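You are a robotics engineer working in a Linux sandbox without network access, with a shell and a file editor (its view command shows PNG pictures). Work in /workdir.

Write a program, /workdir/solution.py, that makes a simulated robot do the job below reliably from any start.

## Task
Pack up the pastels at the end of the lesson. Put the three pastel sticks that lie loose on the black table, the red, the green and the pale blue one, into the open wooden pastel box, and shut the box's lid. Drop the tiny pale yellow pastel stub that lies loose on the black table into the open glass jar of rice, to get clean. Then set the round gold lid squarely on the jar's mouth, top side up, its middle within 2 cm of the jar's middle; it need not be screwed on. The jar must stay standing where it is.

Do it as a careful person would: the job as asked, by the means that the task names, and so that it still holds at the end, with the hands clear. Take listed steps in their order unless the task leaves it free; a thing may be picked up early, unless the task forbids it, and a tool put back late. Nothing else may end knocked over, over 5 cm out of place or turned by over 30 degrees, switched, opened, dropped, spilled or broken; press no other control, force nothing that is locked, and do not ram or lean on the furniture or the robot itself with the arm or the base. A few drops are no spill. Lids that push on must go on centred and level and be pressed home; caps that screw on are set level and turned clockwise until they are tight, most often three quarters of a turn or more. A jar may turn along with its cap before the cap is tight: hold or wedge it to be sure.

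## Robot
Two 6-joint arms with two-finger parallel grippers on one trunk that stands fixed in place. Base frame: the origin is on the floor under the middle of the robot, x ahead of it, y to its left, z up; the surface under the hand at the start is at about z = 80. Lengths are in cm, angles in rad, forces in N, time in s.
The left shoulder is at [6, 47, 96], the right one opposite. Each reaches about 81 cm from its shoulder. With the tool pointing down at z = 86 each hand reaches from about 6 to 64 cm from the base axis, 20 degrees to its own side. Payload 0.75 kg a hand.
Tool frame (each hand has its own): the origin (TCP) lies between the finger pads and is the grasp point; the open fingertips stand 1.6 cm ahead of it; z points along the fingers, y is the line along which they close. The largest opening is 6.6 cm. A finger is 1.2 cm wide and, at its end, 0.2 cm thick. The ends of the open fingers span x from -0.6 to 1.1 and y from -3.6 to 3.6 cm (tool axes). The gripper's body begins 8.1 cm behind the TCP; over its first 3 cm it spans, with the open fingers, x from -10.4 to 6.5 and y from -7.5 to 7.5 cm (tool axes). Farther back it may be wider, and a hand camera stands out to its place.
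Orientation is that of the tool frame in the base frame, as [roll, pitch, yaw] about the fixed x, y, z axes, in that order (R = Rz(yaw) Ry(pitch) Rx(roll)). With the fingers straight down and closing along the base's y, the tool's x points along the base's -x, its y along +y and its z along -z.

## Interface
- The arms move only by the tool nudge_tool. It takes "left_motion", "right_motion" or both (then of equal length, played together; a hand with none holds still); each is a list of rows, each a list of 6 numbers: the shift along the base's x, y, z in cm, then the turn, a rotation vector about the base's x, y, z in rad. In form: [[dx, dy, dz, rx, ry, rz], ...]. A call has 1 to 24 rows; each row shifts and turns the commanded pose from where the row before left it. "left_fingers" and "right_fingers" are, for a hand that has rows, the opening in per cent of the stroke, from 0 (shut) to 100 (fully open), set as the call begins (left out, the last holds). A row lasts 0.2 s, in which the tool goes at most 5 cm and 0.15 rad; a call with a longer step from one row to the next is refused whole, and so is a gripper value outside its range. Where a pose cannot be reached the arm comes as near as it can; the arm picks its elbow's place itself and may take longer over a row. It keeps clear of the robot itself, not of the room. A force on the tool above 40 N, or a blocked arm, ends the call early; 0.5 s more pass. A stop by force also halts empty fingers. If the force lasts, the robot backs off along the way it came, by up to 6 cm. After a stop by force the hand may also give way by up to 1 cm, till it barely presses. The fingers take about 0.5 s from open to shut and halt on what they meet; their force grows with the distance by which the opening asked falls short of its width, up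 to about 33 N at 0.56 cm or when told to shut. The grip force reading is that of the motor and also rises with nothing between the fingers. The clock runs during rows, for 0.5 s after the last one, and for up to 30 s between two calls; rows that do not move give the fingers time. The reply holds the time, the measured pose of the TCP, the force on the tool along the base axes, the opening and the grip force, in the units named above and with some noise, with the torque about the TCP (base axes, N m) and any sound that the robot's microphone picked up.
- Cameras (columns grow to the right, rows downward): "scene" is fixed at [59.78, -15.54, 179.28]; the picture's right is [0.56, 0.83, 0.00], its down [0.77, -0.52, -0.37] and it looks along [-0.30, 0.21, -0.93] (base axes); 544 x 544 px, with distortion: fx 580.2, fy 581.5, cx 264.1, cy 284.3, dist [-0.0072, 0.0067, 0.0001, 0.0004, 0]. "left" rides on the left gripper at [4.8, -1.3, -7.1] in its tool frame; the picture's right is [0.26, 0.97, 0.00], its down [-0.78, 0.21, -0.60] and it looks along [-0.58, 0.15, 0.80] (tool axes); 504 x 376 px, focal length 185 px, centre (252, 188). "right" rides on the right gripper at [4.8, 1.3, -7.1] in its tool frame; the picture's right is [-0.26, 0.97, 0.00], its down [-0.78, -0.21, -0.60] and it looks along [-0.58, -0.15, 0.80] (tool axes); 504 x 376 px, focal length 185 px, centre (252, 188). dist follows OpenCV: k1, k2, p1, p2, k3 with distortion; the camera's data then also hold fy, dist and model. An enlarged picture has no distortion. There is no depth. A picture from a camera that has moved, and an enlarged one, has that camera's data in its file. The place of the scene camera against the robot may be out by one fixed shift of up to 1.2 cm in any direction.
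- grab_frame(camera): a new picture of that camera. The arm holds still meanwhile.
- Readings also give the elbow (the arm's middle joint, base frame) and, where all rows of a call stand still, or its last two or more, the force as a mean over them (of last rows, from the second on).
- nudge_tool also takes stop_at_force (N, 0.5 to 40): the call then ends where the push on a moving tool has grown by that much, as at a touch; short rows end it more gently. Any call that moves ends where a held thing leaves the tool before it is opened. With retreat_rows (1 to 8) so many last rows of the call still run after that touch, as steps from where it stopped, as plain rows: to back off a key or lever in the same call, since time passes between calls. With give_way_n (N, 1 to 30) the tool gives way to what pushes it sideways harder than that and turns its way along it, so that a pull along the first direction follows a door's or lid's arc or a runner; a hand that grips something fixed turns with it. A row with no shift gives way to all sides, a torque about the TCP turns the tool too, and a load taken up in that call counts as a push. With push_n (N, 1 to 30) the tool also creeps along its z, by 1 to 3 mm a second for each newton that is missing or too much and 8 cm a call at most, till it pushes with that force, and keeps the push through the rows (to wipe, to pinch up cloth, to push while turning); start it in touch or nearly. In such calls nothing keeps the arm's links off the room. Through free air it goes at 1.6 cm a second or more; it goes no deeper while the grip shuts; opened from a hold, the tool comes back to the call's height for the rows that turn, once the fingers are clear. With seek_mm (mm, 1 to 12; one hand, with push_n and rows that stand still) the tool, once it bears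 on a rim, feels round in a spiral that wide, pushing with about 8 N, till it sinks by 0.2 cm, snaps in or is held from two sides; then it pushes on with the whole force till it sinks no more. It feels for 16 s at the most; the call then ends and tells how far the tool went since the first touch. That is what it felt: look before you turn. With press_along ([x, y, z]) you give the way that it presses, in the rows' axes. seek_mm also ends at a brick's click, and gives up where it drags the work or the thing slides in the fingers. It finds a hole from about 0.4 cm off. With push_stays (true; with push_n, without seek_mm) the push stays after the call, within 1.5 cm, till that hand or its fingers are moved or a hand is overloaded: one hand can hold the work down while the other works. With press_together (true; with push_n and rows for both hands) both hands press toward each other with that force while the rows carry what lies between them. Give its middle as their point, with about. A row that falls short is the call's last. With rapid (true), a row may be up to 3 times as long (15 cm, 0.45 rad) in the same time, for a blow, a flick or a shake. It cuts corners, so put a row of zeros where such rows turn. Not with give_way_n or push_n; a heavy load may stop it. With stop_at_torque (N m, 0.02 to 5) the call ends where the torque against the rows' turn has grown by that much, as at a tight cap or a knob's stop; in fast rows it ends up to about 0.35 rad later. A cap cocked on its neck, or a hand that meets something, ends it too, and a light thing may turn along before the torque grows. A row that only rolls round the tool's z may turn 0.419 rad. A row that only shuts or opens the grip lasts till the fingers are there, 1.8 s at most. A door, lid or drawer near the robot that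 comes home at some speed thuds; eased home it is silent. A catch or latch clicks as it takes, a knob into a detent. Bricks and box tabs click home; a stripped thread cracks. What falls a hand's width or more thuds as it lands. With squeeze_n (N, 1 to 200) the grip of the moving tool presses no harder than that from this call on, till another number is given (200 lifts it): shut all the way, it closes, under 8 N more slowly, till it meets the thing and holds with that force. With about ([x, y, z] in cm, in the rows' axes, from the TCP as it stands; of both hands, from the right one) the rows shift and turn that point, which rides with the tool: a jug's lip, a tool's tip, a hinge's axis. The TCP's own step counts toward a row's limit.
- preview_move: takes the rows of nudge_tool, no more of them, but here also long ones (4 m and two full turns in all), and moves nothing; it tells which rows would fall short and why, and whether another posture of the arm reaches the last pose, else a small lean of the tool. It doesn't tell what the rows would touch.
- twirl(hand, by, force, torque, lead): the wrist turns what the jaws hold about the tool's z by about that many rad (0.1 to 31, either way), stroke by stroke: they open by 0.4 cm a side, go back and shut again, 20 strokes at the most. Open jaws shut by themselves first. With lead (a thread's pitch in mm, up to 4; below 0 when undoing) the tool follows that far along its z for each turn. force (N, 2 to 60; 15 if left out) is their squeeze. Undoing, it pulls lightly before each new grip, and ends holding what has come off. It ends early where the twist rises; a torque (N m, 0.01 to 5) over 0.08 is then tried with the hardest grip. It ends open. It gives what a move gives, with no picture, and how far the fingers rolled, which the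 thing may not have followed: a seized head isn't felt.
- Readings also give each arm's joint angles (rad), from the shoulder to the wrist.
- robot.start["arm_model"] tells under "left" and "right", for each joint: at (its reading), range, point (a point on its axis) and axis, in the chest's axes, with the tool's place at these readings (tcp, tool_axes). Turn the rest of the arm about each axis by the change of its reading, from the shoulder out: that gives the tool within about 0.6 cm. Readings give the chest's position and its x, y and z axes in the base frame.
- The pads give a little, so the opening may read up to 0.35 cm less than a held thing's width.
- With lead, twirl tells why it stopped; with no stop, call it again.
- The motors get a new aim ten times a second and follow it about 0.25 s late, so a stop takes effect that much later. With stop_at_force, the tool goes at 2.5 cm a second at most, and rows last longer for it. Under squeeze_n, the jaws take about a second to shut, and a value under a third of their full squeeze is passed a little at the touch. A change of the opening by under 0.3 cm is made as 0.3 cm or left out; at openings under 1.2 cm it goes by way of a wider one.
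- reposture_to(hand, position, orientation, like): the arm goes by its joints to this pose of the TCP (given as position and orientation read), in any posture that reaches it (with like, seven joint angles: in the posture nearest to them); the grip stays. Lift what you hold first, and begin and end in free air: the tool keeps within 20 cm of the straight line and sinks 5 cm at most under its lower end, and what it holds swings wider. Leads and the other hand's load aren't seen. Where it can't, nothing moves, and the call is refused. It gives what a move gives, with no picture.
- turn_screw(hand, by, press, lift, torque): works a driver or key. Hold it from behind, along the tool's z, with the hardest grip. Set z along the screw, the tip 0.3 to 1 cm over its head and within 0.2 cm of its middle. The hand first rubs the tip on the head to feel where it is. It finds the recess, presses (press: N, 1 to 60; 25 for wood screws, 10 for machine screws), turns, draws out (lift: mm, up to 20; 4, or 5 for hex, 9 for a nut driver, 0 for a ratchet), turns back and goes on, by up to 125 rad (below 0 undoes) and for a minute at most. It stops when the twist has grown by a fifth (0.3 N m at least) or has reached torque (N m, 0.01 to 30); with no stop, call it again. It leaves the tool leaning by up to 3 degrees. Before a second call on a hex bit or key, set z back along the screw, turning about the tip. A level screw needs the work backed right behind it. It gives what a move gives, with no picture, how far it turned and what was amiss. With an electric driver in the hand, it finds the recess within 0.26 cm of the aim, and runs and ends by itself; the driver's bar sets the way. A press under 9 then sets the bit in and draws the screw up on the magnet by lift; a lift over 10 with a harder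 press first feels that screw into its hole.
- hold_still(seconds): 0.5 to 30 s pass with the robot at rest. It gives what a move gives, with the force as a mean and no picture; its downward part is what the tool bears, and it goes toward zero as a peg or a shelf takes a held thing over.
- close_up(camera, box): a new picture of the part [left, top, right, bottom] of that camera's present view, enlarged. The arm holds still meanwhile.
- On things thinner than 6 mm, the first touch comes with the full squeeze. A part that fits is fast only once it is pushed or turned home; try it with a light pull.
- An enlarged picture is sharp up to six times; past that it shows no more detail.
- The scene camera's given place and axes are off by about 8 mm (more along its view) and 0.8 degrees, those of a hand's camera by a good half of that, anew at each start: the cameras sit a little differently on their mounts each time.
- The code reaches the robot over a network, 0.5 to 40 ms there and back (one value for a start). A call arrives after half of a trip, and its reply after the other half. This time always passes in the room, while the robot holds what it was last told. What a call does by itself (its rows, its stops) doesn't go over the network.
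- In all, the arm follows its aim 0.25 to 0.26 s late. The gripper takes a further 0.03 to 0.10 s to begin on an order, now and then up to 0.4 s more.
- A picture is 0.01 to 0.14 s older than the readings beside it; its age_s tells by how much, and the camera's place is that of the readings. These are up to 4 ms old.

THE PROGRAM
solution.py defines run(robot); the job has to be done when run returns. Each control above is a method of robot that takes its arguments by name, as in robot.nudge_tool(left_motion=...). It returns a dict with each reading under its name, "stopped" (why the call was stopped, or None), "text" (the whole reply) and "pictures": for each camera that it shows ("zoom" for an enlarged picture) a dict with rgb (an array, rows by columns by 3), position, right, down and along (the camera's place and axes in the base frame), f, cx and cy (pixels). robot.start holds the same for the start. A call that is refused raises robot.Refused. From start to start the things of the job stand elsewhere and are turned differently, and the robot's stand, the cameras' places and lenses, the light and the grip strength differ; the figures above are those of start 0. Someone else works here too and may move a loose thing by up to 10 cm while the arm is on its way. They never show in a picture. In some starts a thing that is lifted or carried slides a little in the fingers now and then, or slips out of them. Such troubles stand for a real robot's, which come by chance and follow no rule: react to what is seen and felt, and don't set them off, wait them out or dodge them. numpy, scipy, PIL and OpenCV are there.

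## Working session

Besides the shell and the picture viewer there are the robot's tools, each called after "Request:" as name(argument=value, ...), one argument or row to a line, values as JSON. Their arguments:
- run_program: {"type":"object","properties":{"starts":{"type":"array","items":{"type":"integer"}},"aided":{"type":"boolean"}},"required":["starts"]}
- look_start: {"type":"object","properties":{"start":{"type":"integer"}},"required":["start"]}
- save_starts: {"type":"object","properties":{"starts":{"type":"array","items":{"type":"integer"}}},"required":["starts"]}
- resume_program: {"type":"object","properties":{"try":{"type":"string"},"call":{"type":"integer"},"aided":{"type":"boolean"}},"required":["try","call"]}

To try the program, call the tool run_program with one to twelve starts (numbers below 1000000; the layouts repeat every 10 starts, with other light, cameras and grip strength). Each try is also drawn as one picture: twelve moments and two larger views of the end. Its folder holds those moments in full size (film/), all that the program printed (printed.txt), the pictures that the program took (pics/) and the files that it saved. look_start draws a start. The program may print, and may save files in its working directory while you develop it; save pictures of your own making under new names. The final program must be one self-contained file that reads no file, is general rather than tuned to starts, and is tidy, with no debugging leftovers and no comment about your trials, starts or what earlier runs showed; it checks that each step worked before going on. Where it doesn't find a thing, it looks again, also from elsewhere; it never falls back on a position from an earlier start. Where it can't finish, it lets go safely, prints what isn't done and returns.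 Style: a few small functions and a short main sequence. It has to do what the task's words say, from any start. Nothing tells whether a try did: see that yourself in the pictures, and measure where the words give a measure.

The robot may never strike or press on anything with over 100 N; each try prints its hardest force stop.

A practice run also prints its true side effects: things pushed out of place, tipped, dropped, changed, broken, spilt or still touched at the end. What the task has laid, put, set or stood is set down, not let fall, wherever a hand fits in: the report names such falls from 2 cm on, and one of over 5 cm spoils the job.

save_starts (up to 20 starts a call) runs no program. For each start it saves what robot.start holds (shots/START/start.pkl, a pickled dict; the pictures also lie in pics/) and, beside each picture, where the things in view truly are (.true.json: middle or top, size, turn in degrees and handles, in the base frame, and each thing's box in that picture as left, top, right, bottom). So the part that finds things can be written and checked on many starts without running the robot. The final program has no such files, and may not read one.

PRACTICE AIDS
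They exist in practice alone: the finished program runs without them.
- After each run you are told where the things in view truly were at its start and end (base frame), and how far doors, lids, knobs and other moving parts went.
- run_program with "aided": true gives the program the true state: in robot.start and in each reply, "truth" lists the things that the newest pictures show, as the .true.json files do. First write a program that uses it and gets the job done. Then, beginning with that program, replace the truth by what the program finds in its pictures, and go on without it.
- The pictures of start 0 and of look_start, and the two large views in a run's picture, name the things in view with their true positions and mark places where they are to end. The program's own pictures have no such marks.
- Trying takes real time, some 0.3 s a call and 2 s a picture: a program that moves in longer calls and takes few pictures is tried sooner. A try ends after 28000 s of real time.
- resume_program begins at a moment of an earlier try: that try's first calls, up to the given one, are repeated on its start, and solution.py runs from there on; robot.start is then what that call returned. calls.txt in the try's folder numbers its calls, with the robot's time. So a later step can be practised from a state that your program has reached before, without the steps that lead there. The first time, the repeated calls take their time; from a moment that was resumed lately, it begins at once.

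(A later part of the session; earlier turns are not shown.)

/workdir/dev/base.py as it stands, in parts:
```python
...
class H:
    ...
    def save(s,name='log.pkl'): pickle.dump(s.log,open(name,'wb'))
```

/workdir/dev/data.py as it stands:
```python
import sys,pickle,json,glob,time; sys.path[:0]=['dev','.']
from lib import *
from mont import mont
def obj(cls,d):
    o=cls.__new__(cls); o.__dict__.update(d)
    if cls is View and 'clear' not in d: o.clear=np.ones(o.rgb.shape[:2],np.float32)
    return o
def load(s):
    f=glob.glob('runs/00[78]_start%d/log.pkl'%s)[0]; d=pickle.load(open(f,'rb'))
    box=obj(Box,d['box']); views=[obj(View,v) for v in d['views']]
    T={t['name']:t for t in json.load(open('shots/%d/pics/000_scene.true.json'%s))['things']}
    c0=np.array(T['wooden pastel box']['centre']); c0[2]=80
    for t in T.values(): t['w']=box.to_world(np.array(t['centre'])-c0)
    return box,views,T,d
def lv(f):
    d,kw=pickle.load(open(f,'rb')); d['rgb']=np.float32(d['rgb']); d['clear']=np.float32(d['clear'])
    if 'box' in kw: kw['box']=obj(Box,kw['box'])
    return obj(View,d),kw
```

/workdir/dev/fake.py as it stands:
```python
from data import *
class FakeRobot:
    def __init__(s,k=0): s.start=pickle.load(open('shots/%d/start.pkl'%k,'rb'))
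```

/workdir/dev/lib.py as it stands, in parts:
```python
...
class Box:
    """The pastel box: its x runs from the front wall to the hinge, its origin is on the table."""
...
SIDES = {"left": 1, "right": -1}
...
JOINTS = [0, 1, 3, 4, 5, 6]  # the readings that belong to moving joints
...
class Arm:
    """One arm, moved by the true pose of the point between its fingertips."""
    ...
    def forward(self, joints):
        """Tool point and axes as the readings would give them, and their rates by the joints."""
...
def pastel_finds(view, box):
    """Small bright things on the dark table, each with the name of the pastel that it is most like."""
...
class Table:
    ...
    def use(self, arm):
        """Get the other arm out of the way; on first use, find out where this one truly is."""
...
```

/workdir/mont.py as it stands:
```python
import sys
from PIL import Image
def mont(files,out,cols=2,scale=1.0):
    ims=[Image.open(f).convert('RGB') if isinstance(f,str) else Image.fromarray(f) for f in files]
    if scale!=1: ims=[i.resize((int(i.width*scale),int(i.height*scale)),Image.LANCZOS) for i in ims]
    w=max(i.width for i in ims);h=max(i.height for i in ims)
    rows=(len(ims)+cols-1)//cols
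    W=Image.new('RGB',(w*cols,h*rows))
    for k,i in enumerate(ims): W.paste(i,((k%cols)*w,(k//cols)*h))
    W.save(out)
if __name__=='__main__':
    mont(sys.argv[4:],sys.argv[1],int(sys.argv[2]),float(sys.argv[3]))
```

```bash
cd /workdir; sed -n 1,22p runs/026_start51234/log.txt | cut -c1-200; cat > dev/t41.py <<'EOF'
import pickle, numpy as np, glob, sys
np.set_printoptions(precision=2, suppress=True, linewidth=170)
N=pickle.load(open('runs/026_start51234/notes.pkl','rb'))
for side,rows,opt,r in N[14:34]:
    print(side,len(rows),r['time'],r[side+'_position'],np.array(r[side+'_joint angles']),r[side+'_wrist_force'])
EOF
python3 dev/t41.py; cat > dev/t42.py <<'EOF'
import pickle, numpy as np, glob, sys
np.set_printoptions(precision=2, suppress=True, linewidth=170)
for f in sorted(glob.glob('runs/0[12]*/notes.pkl')):
    try: N=pickle.load(open(f,'rb'))
    except Exception as e: continue
    F=np.array([np.linalg.norm(r[s+'_wrist_force']) for s,_,_,r in N]); Q=np.array([r[s+'_joint angles'] for s,_,_,r in N])
    i=F.argmax(); j=Q[:,3].argmin()
    print(f.split('/')[1], 'maxF',F[i].round(1), N[i][0], N[i][3][N[i][0]+'_position'], 'elbow',Q[i,3], '| min elbow',Q[j,3], N[j][0], N[j][3][N[j][0]+'_position'])
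EOF
python3 dev/t42.py
```

```text
   move [ 24.  42. 109.] err [-0.26 -0.08 -0.19] [0.09 0.17 0.09] [9.7, -3.2, 6.9]
   move [ 24. -42. 109.] err [ 0.1   0.15 -0.08] [0.21 0.06 0.21] [9.1, 2.6, 8.9]
box [37.85 -1.64 80.  ] -0.32 cam [ 26.97 -24.07 217.64] 0.83
found red stick [ 1.29 27.06  0.68] 149.23 0.95
found green stick [ 7.91 21.78  0.68] -175.41 0.16
found blue stick [-15.45  14.66   0.68] 142.43 1.21
found stub [ -9.64 -30.95   0.68] 103.21 0.31
found lid [  0.04 -32.88   1.5 ] 0.0 0.09
found jar [  1.93 -22.37  11.35] 0.0 0.42
slots {'red stick': (-1, -1), 'green stick': (1, 0), 'blue stick': (1, 3)}
plan red stick left 15 329.23 3.2 -0.32 cost 5.22
  travel left t 2.6 [31.  25.4 99. ] height 84.5 fold 0 gap 17.24 rows 11
   arrived [ 0.04  0.18 -0.2 ]
   move [31.  25.4 99. ] err [ 0.05 -0.1   0.  ] [-0.21 -0.    0.09] [-1.7, 1.5, -9.8]
calibrate left [ 0.33 -0.24 -0.13] 0.67
  look left [29.55 26.83 98.96] shift [-1.5   1.54 -0.04] turn [ 2.23 -0.87 -1.  ] new [-1.5   1.54 -0.04] [ 2.23 -0.87 -1.  ] area 575
   grip left 3.2 -> 3.12 0.1
  travel left t 28.6 [37.96 26.2  86.28] height 84.5 fold 0 gap 4.79 rows 8
   arrived [-0.29  0.15 -0.18]
   move [37.96 26.2  86.28] err [-0.04  0.11 -0.21] [0.22 0.27 0.16] [3.2, -0.7, -7.4]
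  look left [37.7  26.47 86.  ] shift [-1.8   1.51 -0.18] turn [ 1.82 -0.68 -1.53] new [-0.23  0.16 -0.08] [ 0.49 -0.66 -0.42] area 329
   move [38.66 25.82 83.28] err [-0.12  0.02 -0.02] [ 0.19 -0.24 -0.29] [-11.0, 6.8, 1.6]
left 3 41.2 [41.08, 23.96, 85.38] [0.57 0.26 0.   2.   0.03 0.62 0.05] [-0.9, 1.1, -10.4]
left 24 46.6 [38.19, 3.07, 87.93] [ 0.99  0.63  0.    1.25 -0.15  1.09  0.87] [-11.8, 19.1, -1.5]
left 9 48.9 [35.75, -6.79, 86.49] [ 1.14  1.05  0.    0.51 -0.22  1.46  1.17] [3.0, -6.7, 6.6]
left 1 49.6 [34.93, -6.19, 83.91] [ 1.14  1.04  0.    0.62 -0.21  1.4   1.17] [17.3, -35.6, -2.1]
left 1 50.8 [35.48, -6.46, 84.63] [ 1.13  1.03  0.    0.62 -0.2   1.38  1.17] [-10.2, 20.4, -1.0]
left 1 51.6 [35.67, -6.99, 85.34] [ 1.13  1.04  0.    0.56 -0.2   1.41  1.16] [-16.0, 32.6, -2.0]
left 1 52.3 [35.66, -6.85, 85.0] [ 1.13  1.05  0.    0.57 -0.2   1.4   1.16] [14.9, -32.7, -1.7]
left 1 53.5 [35.49, -6.6, 84.13] [ 1.13  1.02  0.    0.65 -0.2   1.35  1.17] [15.8, -35.4, -1.9]
left 1 54.2 [35.46, -6.45, 84.24] [ 1.13  1.02  0.    0.64 -0.19  1.36  1.17] [-3.7, 6.3, -1.1]
left 1 55.0 [35.75, -6.8, 85.28] [ 1.13  1.03  0.    0.59 -0.19  1.39  1.16] [-14.4, 32.3, -1.8]
left 1 56.2 [35.74, -6.83, 84.75] [ 1.13  1.03  0.    0.61 -0.19  1.37  1.16] [3.0, -7.5, 0.3]
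left 6 57.9 [35.85, -6.94, 89.86] [ 1.13  1.03  0.    0.43 -0.19  1.53  1.13] [-13.3, 28.3, -3.7]
left 24 63.3 [29.5, 38.12, 110.75] [ 0.35 -0.33  0.    1.76  0.01  1.74  0.36] [11.0, -4.6, 6.3]
left 3 64.4 [26.24, 40.42, 110.17] [ 0.29 -0.45  0.    1.87  0.03  1.76  0.29] [10.8, -4.5, 6.1]
left 1 65.1 [25.57, 40.28, 109.9] [ 0.29 -0.48  0.    1.9   0.04  1.74  0.3 ] [9.9, -1.8, 8.5]
left 24 83.5 [37.37, -3.3, 89.12] [ 1.07  0.88  0.    0.76 -0.19  1.39  1.1 ] [-14.1, 25.8, -2.3]
left 3 84.8 [35.1, -7.01, 85.44] [ 1.15  1.01  0.    0.63 -0.21  1.37  1.17] [-13.7, 31.9, -1.5]
left 1 85.5 [35.56, -6.73, 86.61] [ 1.13  1.02  0.    0.57 -0.2   1.42  1.15] [-15.5, 33.2, -2.1]
left 2 86.8 [35.69, -6.61, 85.02] [ 1.13  1.04  0.    0.58 -0.19  1.4   1.16] [1.9, -7.0, 6.2]
left 1 88.0 [35.56, -6.49, 83.87] [ 1.13  1.04  0.    0.62 -0.19  1.37  1.16] [15.5, -34.8, -1.6]
012_start0 maxF 33.1 right [43.35, -18.57, 94.87] elbow 0.937 | min elbow 0.815 right [44.14, -18.38, 97.52]
013_start1 maxF 28.4 left [43.87, 9.3, 95.12] elbow 1.005 | min elbow 0.906 left [44.41, 3.57, 97.51]
013_start2 maxF 35.7 right [40.61, -4.5, 96.49] elbow 0.716 | min elbow 0.234 right [40.8, -5.06, 102.81]
013_start3 maxF 29.0 right [34.42, -4.44, 96.49] elbow 1.08 | min elbow 0.986 right [35.14, -3.86, 98.32]
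013_start4 maxF 33.4 left [35.38, -6.81, 83.49] elbow 0.792 | min elbow 0.705 left [35.48, -6.72, 88.22]
013_start5 maxF 23.2 right [40.07, -12.19, 98.14] elbow 1.108 | min elbow 1.08 right [37.08, -10.76, 93.21]
013_start6 maxF 31.6 right [47.39, -13.76, 97.04] elbow 0.88 | min elbow 0.243 right [47.23, -13.87, 104.9]
014_start20 maxF 33.9 right [47.42, -22.73, 95.92] elbow 0.915 | min elbow 0.798 right [47.97, -22.54, 98.13]
014_start21 maxF 25.9 left [35.51, -1.83, 84.67] elbow 1.073 | min elbow 1.03 left [35.39, -1.99, 87.82]
014_start22 maxF 25.9 right [43.87, -5.75, 96.78] elbow 1.114 | min elbow 0.967 right [43.8, -5.65, 101.42]
014_start23 maxF 28.7 right [33.88, -4.49, 96.78] elbow 1.094 | min elbow 1.025 right [34.07, -4.05, 97.98]
014_start24 maxF 31.3 left [35.0, -6.51, 85.75] elbow 0.796 | min elbow 0.728 left [34.94, -6.9, 87.9]
014_start25 maxF 37.4 right [44.48, -15.72, 96.74] elbow 0.677 | min elbow 0.609 right [44.74, -15.88, 98.13]
014_start26 maxF 27.1 right [48.72, -12.86, 98.0] elbow 1.121 | min elbow 1.114 right [48.76, -12.58, 98.29]
014_start27 maxF 31.4 left [39.72, -1.2, 85.33] elbow 0.873 | min elbow 0.805 left [40.29, -1.29, 87.82]
014_start28 maxF 37.5 right [42.46, -5.18, 97.26] elbow 0.627 | min elbow 0.597 right [42.17, -4.36, 97.69]
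014_start29 maxF 26.4 left [34.02, 17.06, 85.16] elbow 1.806 | min elbow 1.145 right [36.02, -8.29, 97.62]
015_start1010 maxF 29.3 right [45.59, -18.52, 102.74] elbow 0.955 | min elbow 0.955 right [45.59, -18.52, 102.74]
015_start102 maxF 26.4 right [43.91, -5.29, 96.86] elbow 1.1 | min elbow 1.028 right [44.31, -5.38, 98.32]
015_start215 maxF 30.9 right [45.15, -18.09, 97.12] elbow 0.871 | min elbow 0.808 right [45.14, -18.07, 98.1]
015_start331 maxF 27.0 left [34.03, 6.84, 85.31] elbow 1.407 | min elbow 0.984 left [35.94, -1.83, 87.63]
015_start447 maxF 29.4 right [51.49, -16.0, 97.05] elbow 1.127 | min elbow 0.96 left [40.8, -1.3, 87.85]
015_start553 maxF 28.0 right [34.73, -3.95, 98.25] elbow 1.009 | min elbow 1.009 right [34.73, -3.95, 98.25]
015_start668 maxF 28.7 left [34.3, 17.28, 85.26] elbow 1.77 | min elbow 0.908 right [41.41, -6.08, 102.47]
015_start774 maxF 36.3 left [34.92, -6.73, 87.73] elbow 0.759 | min elbow 0.742 left [35.07, -6.83, 85.82]
015_start886 maxF 26.6 right [48.63, -13.11, 96.77] elbow 1.155 | min elbow 0.972 right [46.9, -14.8, 98.47]
015_start999 maxF 31.0 left [34.26, 17.04, 85.19] elbow 1.801 | min elbow 1.145 right [36.51, -8.34, 97.42]
017_start33 maxF 25.3 right [32.68, -6.5, 98.53] elbow 1.197 | min elbow 1.11 right [32.65, -3.63, 96.66]
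017_start39 maxF 22.2 right [34.56, -11.58, 95.63] elbow 1.415 | min elbow 1.253 right [34.2, -8.15, 96.21]
018_start1010 maxF 27.4 right [45.65, -18.04, 98.16] elbow 1.101 | min elbow 1.093 left [43.73, 2.3, 86.24]
018_start331 maxF 29.1 left [35.96, -1.64, 83.79] elbow 1.045 | min elbow 1.002 left [35.89, -1.69, 87.7]
018_start447 maxF 31.4 left [48.49, 2.69, 84.71] elbow 0.925 | min elbow 0.819 left [49.05, 2.35, 86.61]
018_start668 maxF 27.4 left [34.24, 17.4, 85.26] elbow 1.772 | min elbow 1.166 right [41.77, -5.5, 98.14]
018_start774 maxF 35.0 left [34.87, -6.64, 84.42] elbow 0.798 | min elbow 0.731 left [35.05, -7.02, 86.15]
018_start886 maxF 25.6 left [48.38, 7.0, 84.73] elbow 1.227 | min elbow 1.093 right [49.03, -12.61, 97.87]
019_start40 maxF 26.3 right [45.46, -18.02, 98.07] elbow 1.115 | min elbow 1.047 left [35.39, -1.62, 89.94]
019_start41 maxF 25.0 left [24.9, 2.49, 100.33] elbow 1.114 | min elbow 1.028 left [35.45, -1.85, 87.48]
019_start42 maxF 28.2 right [41.15, -9.71, 102.28] elbow 0.853 | min elbow 0.853 right [41.15, -9.71, 102.28]
019_start43 maxF 28.7 right [35.04, -4.17, 97.93] elbow 1.014 | min elbow 0.979 left [42.62, 11.78, 100.73]
019_start44 maxF 36.0 left [34.92, -6.71, 84.18] elbow 0.813 | min elbow 0.745 left [35.11, -6.87, 87.83]
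019_start45 maxF 29.2 left [34.61, 12.43, 85.16] elbow 1.578 | min elbow 0.941 right [40.67, -13.6, 98.1]
020_start46 maxF 25.5 left [40.69, 8.88, 85.65] elbow 1.049 | min elbow 0.965 left [40.68, 8.73, 90.61]
020_start47 maxF 28.3 left [38.81, 7.05, 85.6] elbow 1.237 | min elbow 0.857 left [44.65, 7.67, 92.25]
020_start48 maxF 27.6 left [34.29, 17.51, 85.25] elbow 1.77 | min elbow 1.391 left [41.81, 11.93, 91.27]
020_start49 maxF 27.5 left [34.02, 17.19, 85.16] elbow 1.81 | min elbow 1.457 left [35.24, 11.56, 91.51]
020_start50 maxF 28.4 left [40.83, 7.43, 85.21] elbow 1.026 | min elbow 0.951 left [41.49, 7.81, 86.64]
020_start51 maxF 24.7 left [37.05, 4.81, 86.31] elbow 1.051 | min elbow 0.949 left [36.37, 2.84, 91.4]
021_start2000 maxF 32.8 right [47.55, -22.43, 96.7] elbow 0.888 | min elbow 0.836 right [47.99, -22.51, 97.86]
021_start2111 maxF 24.8 left [35.86, -1.66, 83.82] elbow 1.038 | min elbow 0.981 left [36.13, -1.6, 88.37]
021_start2222 maxF 27.9 right [44.06, -5.29, 96.71] elbow 1.089 | min elbow 0.942 right [44.07, -5.36, 101.36]
021_start2333 maxF 29.8 right [34.45, -3.84, 96.69] elbow 1.04 | min elbow 0.991 right [34.76, -3.77, 97.99]
021_start2444 maxF 34.8 left [34.65, -6.62, 84.36] elbow 0.829 | min elbow 0.805 left [34.48, -6.54, 85.88]
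021_start2555 maxF 31.3 right [44.98, -18.07, 96.56] elbow 0.911 | min elbow 0.796 right [45.09, -17.9, 98.26]
021_start2666 maxF 25.9 right [49.01, -12.85, 96.25] elbow 1.15 | min elbow 1.075 right [49.02, -12.45, 98.37]
021_start2777 maxF 31.8 left [48.5, 2.73, 84.73] elbow 0.878 | min elbow 0.784 left [49.26, 2.16, 86.53]
021_start2888 maxF 28.9 left [34.25, 17.5, 85.24] elbow 1.768 | min elbow 1.105 right [40.09, -10.55, 98.93]
021_start2999 maxF 25.6 right [36.01, -8.11, 97.07] elbow 1.154 | min elbow 1.126 right [36.98, -9.51, 99.3]
021_start3103 maxF 27.5 right [34.55, -3.93, 98.11] elbow 1.0 | min elbow 1.0 right [34.55, -3.93, 98.11]
021_start3209 maxF 25.3 right [36.18, -8.44, 97.34] elbow 1.15 | min elbow 1.143 right [35.67, -8.42, 97.94]
023_start2000 maxF 33.3 right [47.54, -22.43, 96.48] elbow 0.906 | min elbow 0.827 right [47.73, -22.35, 97.88]
023_start2222 maxF 28.0 right [42.8, -7.23, 95.48] elbow 1.014 | min elbow 0.881 right [43.1, -6.94, 99.1]
023_start2444 maxF 35.6 left [34.73, -6.76, 84.51] elbow 0.831 | min elbow 0.777 left [34.25, -6.98, 86.17]
023_start3209 maxF 26.3 left [34.1, 17.13, 85.18] elbow 1.806 | min elbow 1.148 right [36.06, -8.19, 97.36]
024_start41 maxF 24.8 left [43.63, 1.73, 85.03] elbow 1.127 | min elbow 1.023 left [35.38, -1.84, 87.74]
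024_start43 maxF 29.2 left [42.28, 11.49, 105.26] elbow 0.768 | min elbow 0.768 left [42.28, 11.49, 105.26]
024_start44 maxF 32.2 left [34.89, -6.61, 84.39] elbow 0.798 | min elbow 0.728 left [35.13, -6.88, 87.89]
024_start52 maxF 26.6 right [40.5, -9.66, 98.15] elbow 1.052 | min elbow 1.04 right [40.69, -9.59, 98.37]
024_start55 maxF 27.9 left [34.87, 12.49, 85.13] elbow 1.587 | min elbow 0.885 right [42.51, -11.45, 100.81]
024_start58 maxF 23.3 left [42.65, 12.93, 100.62] elbow 0.953 | min elbow 0.953 left [42.65, 12.93, 100.62]
026_start4433 maxF 29.3 right [34.25, -3.95, 96.81] elbow 1.052 | min elbow 0.995 right [34.42, -3.67, 97.8]
026_start4877 maxF 31.2 left [48.56, 2.78, 83.87] elbow 0.93 | min elbow 0.81 right [49.49, -16.68, 98.6]
026_start51234 maxF 39.6 left [34.93, -6.19, 83.91] elbow 0.623 | min elbow 0.435 left [35.85, -6.94, 89.86]
```

```bash
cd /workdir; grep -n "def lv" -A8 dev/data.py; cat > dev/t43.py <<'EOF'
from data import *
import lib
from PIL import Image
ims=[]
for f in ['v012_redstick','v013_whole','v024_redstick']:
    v,kw=lv('runs/026_start4433/%s.pkl'%f)
    box=Box(0,0,0); box.__dict__.update(kw['box'])
    print(f,kw['expected'],[(n,round(x.doubt,1),x.centre.round(1)) for n,x in pastel_finds(v,box)])
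    ims.append(Image.fromarray(np.uint8(v.rgb*(0.6+0.4*v.clear[...,None]))))
W=Image.new('RGB',(504*3,376))
for i,im in enumerate(ims): W.paste(im.resize((504,376)),(i*504,0))
W.save('pics/r4433.png')
EOF
python3 dev/t43.py
```

```text
15:def lv(f):
16-    d,kw=pickle.load(open(f,'rb')); d['rgb']=np.float32(d['rgb']); d['clear']=np.float32(d['clear'])
17-    if 'box' in kw: kw['box']=obj(Box,kw['box'])
18-    return obj(View,d),kwTraceback (most recent call last):
  File "/workdir/dev/t43.py", line 7, in <module>
    box=Box(0,0,0); box.__dict__.update(kw['box'])
                    ~~~~~~~~~~~~~~~~~~~^^^^^^^^^^^
TypeError: 'Box' object is not iterable
```

```bash
cd /workdir; sed -i "s/    box=Box(0,0,0); box.__dict__.update(kw\['box'\])/    box=kw['box']/" dev/t43.py; python3 dev/t43.py; cat > dev/t44.py <<'EOF'
from fake import *
import lib, glob
np.set_printoptions(precision=2, suppress=True, linewidth=170)
rb=FakeRobot(0); arms={k:Arm(rb,k) for k in SIDES}
R=[]
for f in sorted(glob.glob('runs/0[12]*/notes.pkl')):
    N=pickle.load(open(f,'rb')); per={k:[] for k in SIDES}
    for s,rows,opt,r in N:
        a=arms[s]; q=np.array(r[s+'_joint angles'])[JOINTS]
        p,ax,J=a.forward(q); J=J.copy(); J[:3]/=100
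        tau=J.T@np.r_[r[s+'_wrist_force'],r[s+'_moment']]
        per[s].append(np.r_[tau,q,np.linalg.norm(r[s+'_wrist_force'])])
    for s in per:
        x=np.array(per[s]); R.append(x)
        if f.split('/')[1][:3] in ('021','026'): print(f.split('/')[1],s,np.percentile(abs(x[:,:6]),92,axis=0))
R=np.vstack(R); np.save('dev/tau.npy',R)
print(np.percentile(abs(R[:,:6]),[50,75,90,97,99.5],axis=0))
import matplotlib; matplotlib.use('Agg'); import matplotlib.pyplot as plt
fig,ax=plt.subplots(2,3,figsize=(13,7))
for j in range(6): ax.flat[j].plot(R[:,8],R[:,j],'.',ms=1); ax.flat[j].set_title('tau%d vs elbow'%j)
plt.savefig('pics/tau.png',dpi=80)
EOF
python3 dev/t44.py
```

```text
v012_redstick (np.float64(0.07000308997538898), array([37.76, 30.9 , 80.68]), np.float64(170.3014710232898)) []
v013_whole (np.float64(0.07000308997538898), array([37.76, 30.9 , 80.68]), np.float64(170.3014710232898)) [('green stick', np.float64(0.6), array([39.9, 43. , 80.7])), ('green stick', np.float64(2.1), array([40. , 43.1, 80.7])), ('green stick', np.float64(6.7), array([40.1, 43.1, 80.7]))]
v024_redstick (np.float64(0.202041086446414), array([37.75, 30.9 , 80.68]), np.float64(170.50624244320556)) [('red stick', np.float64(0.4), array([37.8, 30.9, 80.7])), ('red stick', np.float64(1.0), array([37.8, 30.9, 80.7])), ('red stick', np.float64(3.3), array([37.8, 30.9, 80.7]))]
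021_start2000 left [2.66 4.54 5.19 0.87 3.45 0.07]
021_start2000 right [0.97 4.42 6.68 0.64 4.59 0.07]
021_start2111 left [2.88 4.22 5.07 0.92 3.24 0.07]
021_start2111 right [1.08 3.57 5.77 0.76 3.6  0.08]
021_start2222 left [3.09 4.05 5.37 0.92 3.39 0.09]
021_start2222 right [0.8  4.47 6.74 0.36 4.58 0.07]
021_start2333 left [2.58 3.99 4.74 0.91 3.28 0.08]
021_start2333 right [0.68 3.7  6.82 0.35 4.51 0.06]
021_start2444 left [3.   4.68 6.22 0.88 5.19 0.1 ]
021_start2444 right [0.53 3.22 5.23 0.33 3.05 0.06]
021_start2555 left [2.49 3.67 5.05 0.79 3.33 0.07]
021_start2555 right [1.01 3.26 5.44 0.47 3.86 0.08]
021_start2666 left [2.52 4.3  5.64 0.93 3.78 0.08]
021_start2666 right [0.71 3.89 5.94 0.32 4.12 0.08]
021_start2777 left [3.21 4.49 6.29 0.97 4.55 0.09]
021_start2777 right [0.61 4.73 7.22 0.32 4.79 0.08]
021_start2888 left [2.05 3.28 4.35 0.84 2.72 0.1 ]
021_start2888 right [0.9  3.93 6.1  0.35 3.95 0.07]
021_start2999 left [1.92 4.13 5.12 1.06 2.94 0.08]
021_start2999 right [0.47 3.77 6.34 0.22 4.13 0.06]
021_start3103 left [2.46 4.03 4.78 0.93 3.27 0.08]
021_start3103 right [0.64 3.8  6.43 0.29 4.32 0.07]
021_start3209 left [2.26 3.9  4.8  0.98 2.89 0.08]
021_start3209 right [0.56 3.38 6.45 0.22 4.13 0.06]
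026_start4433 left [2.17 3.15 4.4  0.88 2.78 0.07]
026_start4433 right [0.6  3.99 6.43 0.31 4.44 0.06]
026_start4877 left [3.25 4.44 5.57 0.99 4.4  0.08]
026_start4877 right [0.71 3.66 7.1  0.31 5.17 0.09]
026_start51234 left [2.62 4.6  7.3  0.89 6.36 0.09]
026_start51234 right [0.65 3.4  5.41 0.29 3.02 0.06]
[[0.34 2.1  2.92 0.21 1.09 0.03]
 [0.66 2.97 4.44 0.4  2.75 0.05]
 [1.41 3.86 5.8  0.66 3.8  0.07]
 [3.03 4.93 6.64 1.07 4.6  0.1 ]
 [3.99 8.96 7.54 1.51 5.67 0.13]]Traceback (most recent call last):
  File "/workdir/dev/t44.py", line 18, in <module>
    import matplotlib; matplotlib.use('Agg'); import matplotlib.pyplot as plt
    ^^^^^^^^^^^^^^^^^
ModuleNotFoundError: No module named 'matplotlib'
```

```bash
cd /workdir; cat > dev/t44.py <<'EOF'
from fake import *
import lib, glob
np.set_printoptions(precision=2, suppress=True, linewidth=170)
rb=FakeRobot(0); arms={k:Arm(rb,k) for k in SIDES}
m=arms['left'].model
print(np.array(m['point'])[JOINTS], m['tcp'], np.array(m['range'])[JOINTS].T)
R=[]
for f in sorted(glob.glob('runs/0[12]*/notes.pkl')):
    N=pickle.load(open(f,'rb'))
    for s,rows,opt,r in N:
        q=np.array(r[s+'_joint angles'])[JOINTS]
        R.append(np.r_[q,r[s+'_wrist_force'],r[s+'_moment'],SIDES[s]])
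R=np.array(R); np.save('dev/tau.npy',R)
F=np.linalg.norm(R[:,6:9],axis=1)
print('rows: elbow, cols: wrist pitch; max force (n)')
eb=[0.2,0.5,0.6,0.7,0.8,0.9,1.0,1.1,1.2,1.4,1.6,1.8,2.0,2.6]; wb=[0,0.2,0.3,0.4,0.5,0.6,0.8,1.0,1.3,1.6,2.4]
print('      '+''.join('%10.1f'%w for w in wb[:-1]))
for a,b in zip(eb,eb[1:]):
    print('%5.1f '%a+''.join((lambda k:'%5.0f(%3d)'%(F[k].max(),min(k.sum(),999)) if k.any() else ' '*10)((R[:,2]>=a)&(R[:,2]<b)&(R[:,4]>=c)&(R[:,4]<d)) for c,d in zip(wb,wb[1:])))
for i in np.argsort(-F*(R[:,2]>1.3))[:12]: print(R[i])
EOF
python3 dev/t44.py
```

```text
[[ 6.   47.   -4.81]
 [ 6.   47.    0.  ]
 [14.08 32.61 25.75]
 [23.36 16.09 32.16]
 [28.    7.83 35.37]
 [27.93  7.95 24.89]] [27.88, 8.06, 15.4] [[-3.05 -1.82  0.03 -3.05 -1.83 -3.05]
 [ 3.05  1.22  3.11  3.05  2.2   3.05]]
rows: elbow, cols: wrist pitch; max force (n)
             0.0       0.2       0.3       0.4       0.5       0.6       0.8       1.0       1.3       1.6
  0.2                                                                                    34(  3)   32( 12)
  0.5                                                                                    37(  6)   34(  2)
  0.6                                                                                    40( 14)   37(  8)
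  0.7                                                                          35( 36)   36( 14)   36( 11)
  0.8                                                                          36(106)   32( 11)   33( 20)
  0.9                                                                          32(115)   31( 43)   34( 24)
  1.0                                                                28(  7)   31(190)   30(151)   24( 14)
  1.1                                                                26( 89)   31(298)   28(270)   28( 39)
  1.2                                                                26(233)   28(980)   27(837)   27( 71)
  1.4                                                      22(101)   23(403)   29(469)   27(711)   18( 12)
  1.6                                   9(  3)   17(  7)   20(291)   29(343)   32(771)   19(368)   16(  6)
  1.8                                  15( 72)   17(236)   19(442)   31(441)   27(649)   18(275)   15(706)
  2.0              19( 24)   22( 68)   17(253)   17(306)   19(714)   18(529)   18(144)   17( 86)   10(  5)
[  0.81   0.38   1.77  -0.01   1.04  -0.01 -14.3   17.2   23.     0.58   0.41  -0.1    1.  ]
[  0.83   0.36   1.8   -0.03   0.97   0.03 -11.9   14.7   24.6    0.7    0.49   0.03   1.  ]
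[ 0.85  0.36  1.8  -0.04  0.95  0.06 -2.    2.3  29.1   0.79  0.64 -0.04  1.  ]
[ 0.92  0.5   1.58 -0.09  1.12  0.11 -6.5   6.9  27.6   0.49  0.46  0.1   1.  ]
[ 0.81  0.38  1.77 -0.    1.04 -0.   -0.4   0.4  28.9   0.41  0.59  0.07  1.  ]
[ 0.81  0.38  1.77  0.01  1.03 -0.02 -2.2   1.8  28.6   0.36  0.53  0.03  1.  ]
[  0.97   0.58   1.43   0.01   1.1    0.2  -13.    17.6   17.9    0.61   0.34  -0.02   1.  ]
[  0.91   0.49   1.59  -0.09   1.1    0.1  -11.2   16.6   19.4    0.34   0.44   0.08   1.  ]
[ 0.81  0.38  1.77  0.01  1.04 -0.03  1.1   0.2  27.6   0.57  0.39 -0.1   1.  ]
[ 0.82  0.36  1.81 -0.02  0.97  0.02 -0.9   1.2  27.5   0.72  0.62 -0.01  1.  ]
[ 0.81  0.38  1.77  0.    1.03 -0.01 -2.2   1.5  27.3   0.53  0.53 -0.03  1.  ]
[  1.22   0.51   1.75  -0.44   1.12   2.35 -10.    13.5   21.6    0.11   0.3   -0.13   1.  ]
```

View /workdir/pics/r4433.png

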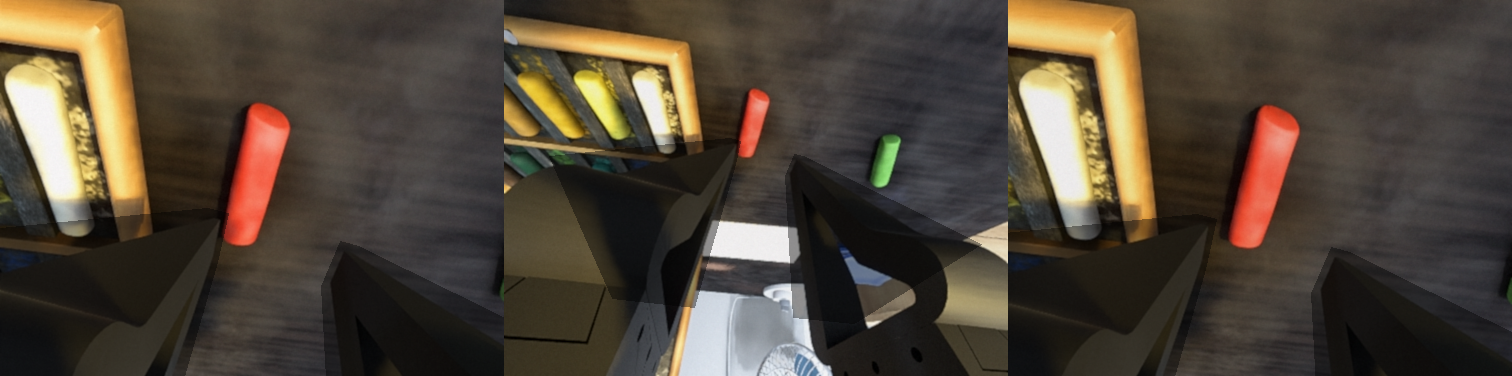

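```bash
cd /workdir; for r in runs/02[1346]_*/ runs/01[89]_*/; do echo -n "$(basename $r): "; grep -h "^plan\|^SEAT" $r/log.txt | awk '{ if ($1=="SEAT") printf "S "; else if ($3=="stick") printf "%s:%s%s/%d(%s) ", $2,substr($4,1,1),$5,$8,$10; else printf "%s:%s%s/%d(%s) ", $2,substr($3,1,1),$4,$7,$9 }'; echo; done
```

```text
021_start2000: red:l25/0(2.07) green:l25/0(0.55) blue:l25/0(0.41) stub:r-25/330(4.25) lid:r0/30(0.0) S S S 
021_start2111: red:l15/0(3.76) green:l25/0(0.46) blue:l25/0(9.9) stub:r35/0(8.61) lid:r0/30(0.01) S 
021_start2222: red:l25/0(1.26) green:l25/0(0.31) blue:l25/0(0.64) stub:r-15/270(3.03) lid:r15/60(1.01) S 
021_start2333: red:l15/0(3.14) green:l25/0(3.29) blue:l25/0(1.15) stub:r0/60(0.11) lid:r0/60(0.0) S 
021_start2444: red:l-25/179(16.99) green:l35/0(2.77) blue:l25/0(3.34) stub:r0/30(0.19) lid:r15/30(1.53) S 
021_start2555: red:l15/0(2.85) green:l25/0(1.38) blue:l-15/179(3.52) stub:r-15/0(19.63) lid:r25/30(3.33) S 
021_start2666: red:l25/0(2.09) green:l25/0(0.93) blue:l-15/179(3.6) stub:r15/30(1.21) lid:r15/30(1.01) S 
021_start2777: red:l-25/179(5.73) green:l25/0(1.32) blue:l-15/179(3.54) stub:r15/30(2.25) lid:r15/30(1.08) S S 
021_start2888: red:l-15/180(3.4) green:l25/0(0.57) blue:l25/0(0.48) stub:r15/60(1.36) lid:r15/60(1.05) S 
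021_start2999: red:l-15/179(3.41) green:l25/0(0.56) blue:l25/0(0.87) stub:r0/60(1.21) lid:r0/60(0.09) S 
021_start3103: red:l15/0(3.18) green:l25/0(3.12) blue:l25/0(1.2) stub:r0/60(0.08) lid:r0/60(0.0) S 
021_start3209: red:l-15/180(3.37) green:l25/0(0.58) blue:l25/0(0.86) stub:r0/60(2.16) lid:r0/60(0.09) S 
023_start2000: red:l25/0(2.07) green:l25/0(0.54) blue:l25/0(0.41) stub:r-25/330(4.25) lid:r0/30(0.0) S 
023_start2222: red:l25/0(1.26) green:l25/0(0.31) blue:l25/0(0.64) stub:r-15/270(3.03) lid:r15/60(1.01) S 
023_start2444: red:l-25/179(16.99) green:l35/0(2.74) blue:l25/0(3.37) stub:r0/30(0.19) lid:r15/30(1.53) S 
023_start3209: red:l-15/180(3.37) green:l25/0(0.57) blue:l25/0(0.85) stub:r0/60(2.16) lid:r0/60(0.09) S 
024_start41: red:l-15/179(3.45) green:l25/0(0.45) green:l25/0(0.49) blue:l25/0(9.43) blue:l25/0(2.33) stub:r35/0(8.6) lid:r0/30(0.0) lid:r0/30(0.01) S 
024_start43: red:l25/0(2.83) red:l15/0(3.68) green:l25/0(3.25) green:l25/0(1.16) blue:l25/0(1.26) blue:l25/0(0.91) stub:r0/60(0.35) 
024_start44: red:l-25/180(17.58) red:l-25/180(8.79) green:l35/0(3.23) blue:l-15/180(3.48) stub:r0/30(0.2) lid:r0/30(0.73) lid:r15/30(1.53) S 
024_start52: red:l25/0(1.2) red:l25/0(0.64) green:l25/0(0.33) green:l25/0(0.41) blue:l-15/180(3.62) blue:l25/0(1.09) stub:r-15/270(3.21) lid:r15/60(1.02) S 
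024_start55: red:l15/0(2.84) green:l25/0(1.3) blue:l-15/179(3.53) stub:r-15/90(17.86) stub:r35/60(11.62) lid:r0/30(0.0) lid:r25/30(3.38) S 
024_start58: red:l-15/179(3.43) green:l25/0(0.55) blue:l25/0(0.56) blue:l25/0(0.5) stub:r15/60(1.28) 
026_start4433: red:l15/0(3.27) red:l15/0(3.24) green:l25/0(2.48) blue:l25/0(1.1) stub:r0/60(0.13) lid:r0/60(0.0) S 
026_start4877: red:l35/0(6.73) green:l25/0(1.62) blue:l-15/179(3.54) stub:r0/150(1.63) lid:r15/30(1.06) S 
026_start51234: red:l15/0(5.22) green:l35/0(2.64) blue:l-15/179(3.49) stub:r0/30(0.16) lid:r15/30(1.53) S 
018_start1010: red:l25/0(1.31) green:l25/0(0.55) blue:l25/0(0.43) stub:r-25/120(4.34) lid:r0/30(0.0) S 
018_start331: red:l15/0(3.44) green:l25/0(0.46) blue:l25/0(10.53) stub:r35/0(8.6) lid:r0/30(0.01) S 
018_start447: red:l25/0(5.84) green:l25/0(1.66) blue:l-15/179(3.54) stub:r-15/270(2.43) lid:r15/30(1.05) S S 
018_start668: red:l-15/179(3.41) green:l25/0(0.54) blue:l25/0(0.54) stub:r15/60(1.42) lid:r15/60(1.06) S 
018_start774: red:l-25/180(13.58) green:l35/0(2.7) blue:l25/0(3.42) stub:r0/30(0.19) lid:r15/30(1.52) S 
018_start886: red:l25/0(1.89) green:l25/0(1.15) blue:l-15/180(3.6) stub:r15/30(1.21) lid:r15/30(1.01) S S 
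019_start40: red:l25/0(1.51) green:l25/0(0.54) green:l25/0(0.89) blue:l25/0(0.43) blue:l35/0(1.63) stub:r-25/120(4.35) lid:r0/30(0.0) lid:r0/30(0.0) S 
019_start41: red:l-15/179(3.45) green:l25/0(0.45) green:l25/0(0.49) blue:l25/0(9.46) stub:r35/0(8.6) lid:r0/30(0.0) lid:r0/30(0.01) S 
019_start42: red:l25/1(1.72) green:l25/1(0.32) green:l-15/181(3.56) blue:l25/1(0.76) stub:r15/60(2.49) lid:r15/60(1.01) lid:r15/60(1.01) S 
019_start43: red:l25/0(2.83) red:l15/0(3.66) green:l25/0(2.96) green:l25/0(1.07) blue:l25/0(1.24) blue:l25/0(0.99) stub:r0/60(0.01) stub:r0/60(0.01) lid:r0/60(0.0) lid:r0/60(0.0) S 
019_start44: red:l-25/180(17.58) red:l-25/180(8.64) green:l35/0(3.14) blue:l25/0(3.31) blue:l25/0(0.35) blue:l25/0(1.1) stub:r0/30(0.17) lid:r0/30(0.71) lid:r15/30(1.53) S 
019_start45: red:l-15/179(3.39) red:l15/0(2.52) green:l25/0(1.3) blue:l-15/179(3.53) blue:l-15/179(3.53) stub:r-15/60(10.39) stub:r-15/90(22.16) lid:r25/30(3.34) 
```

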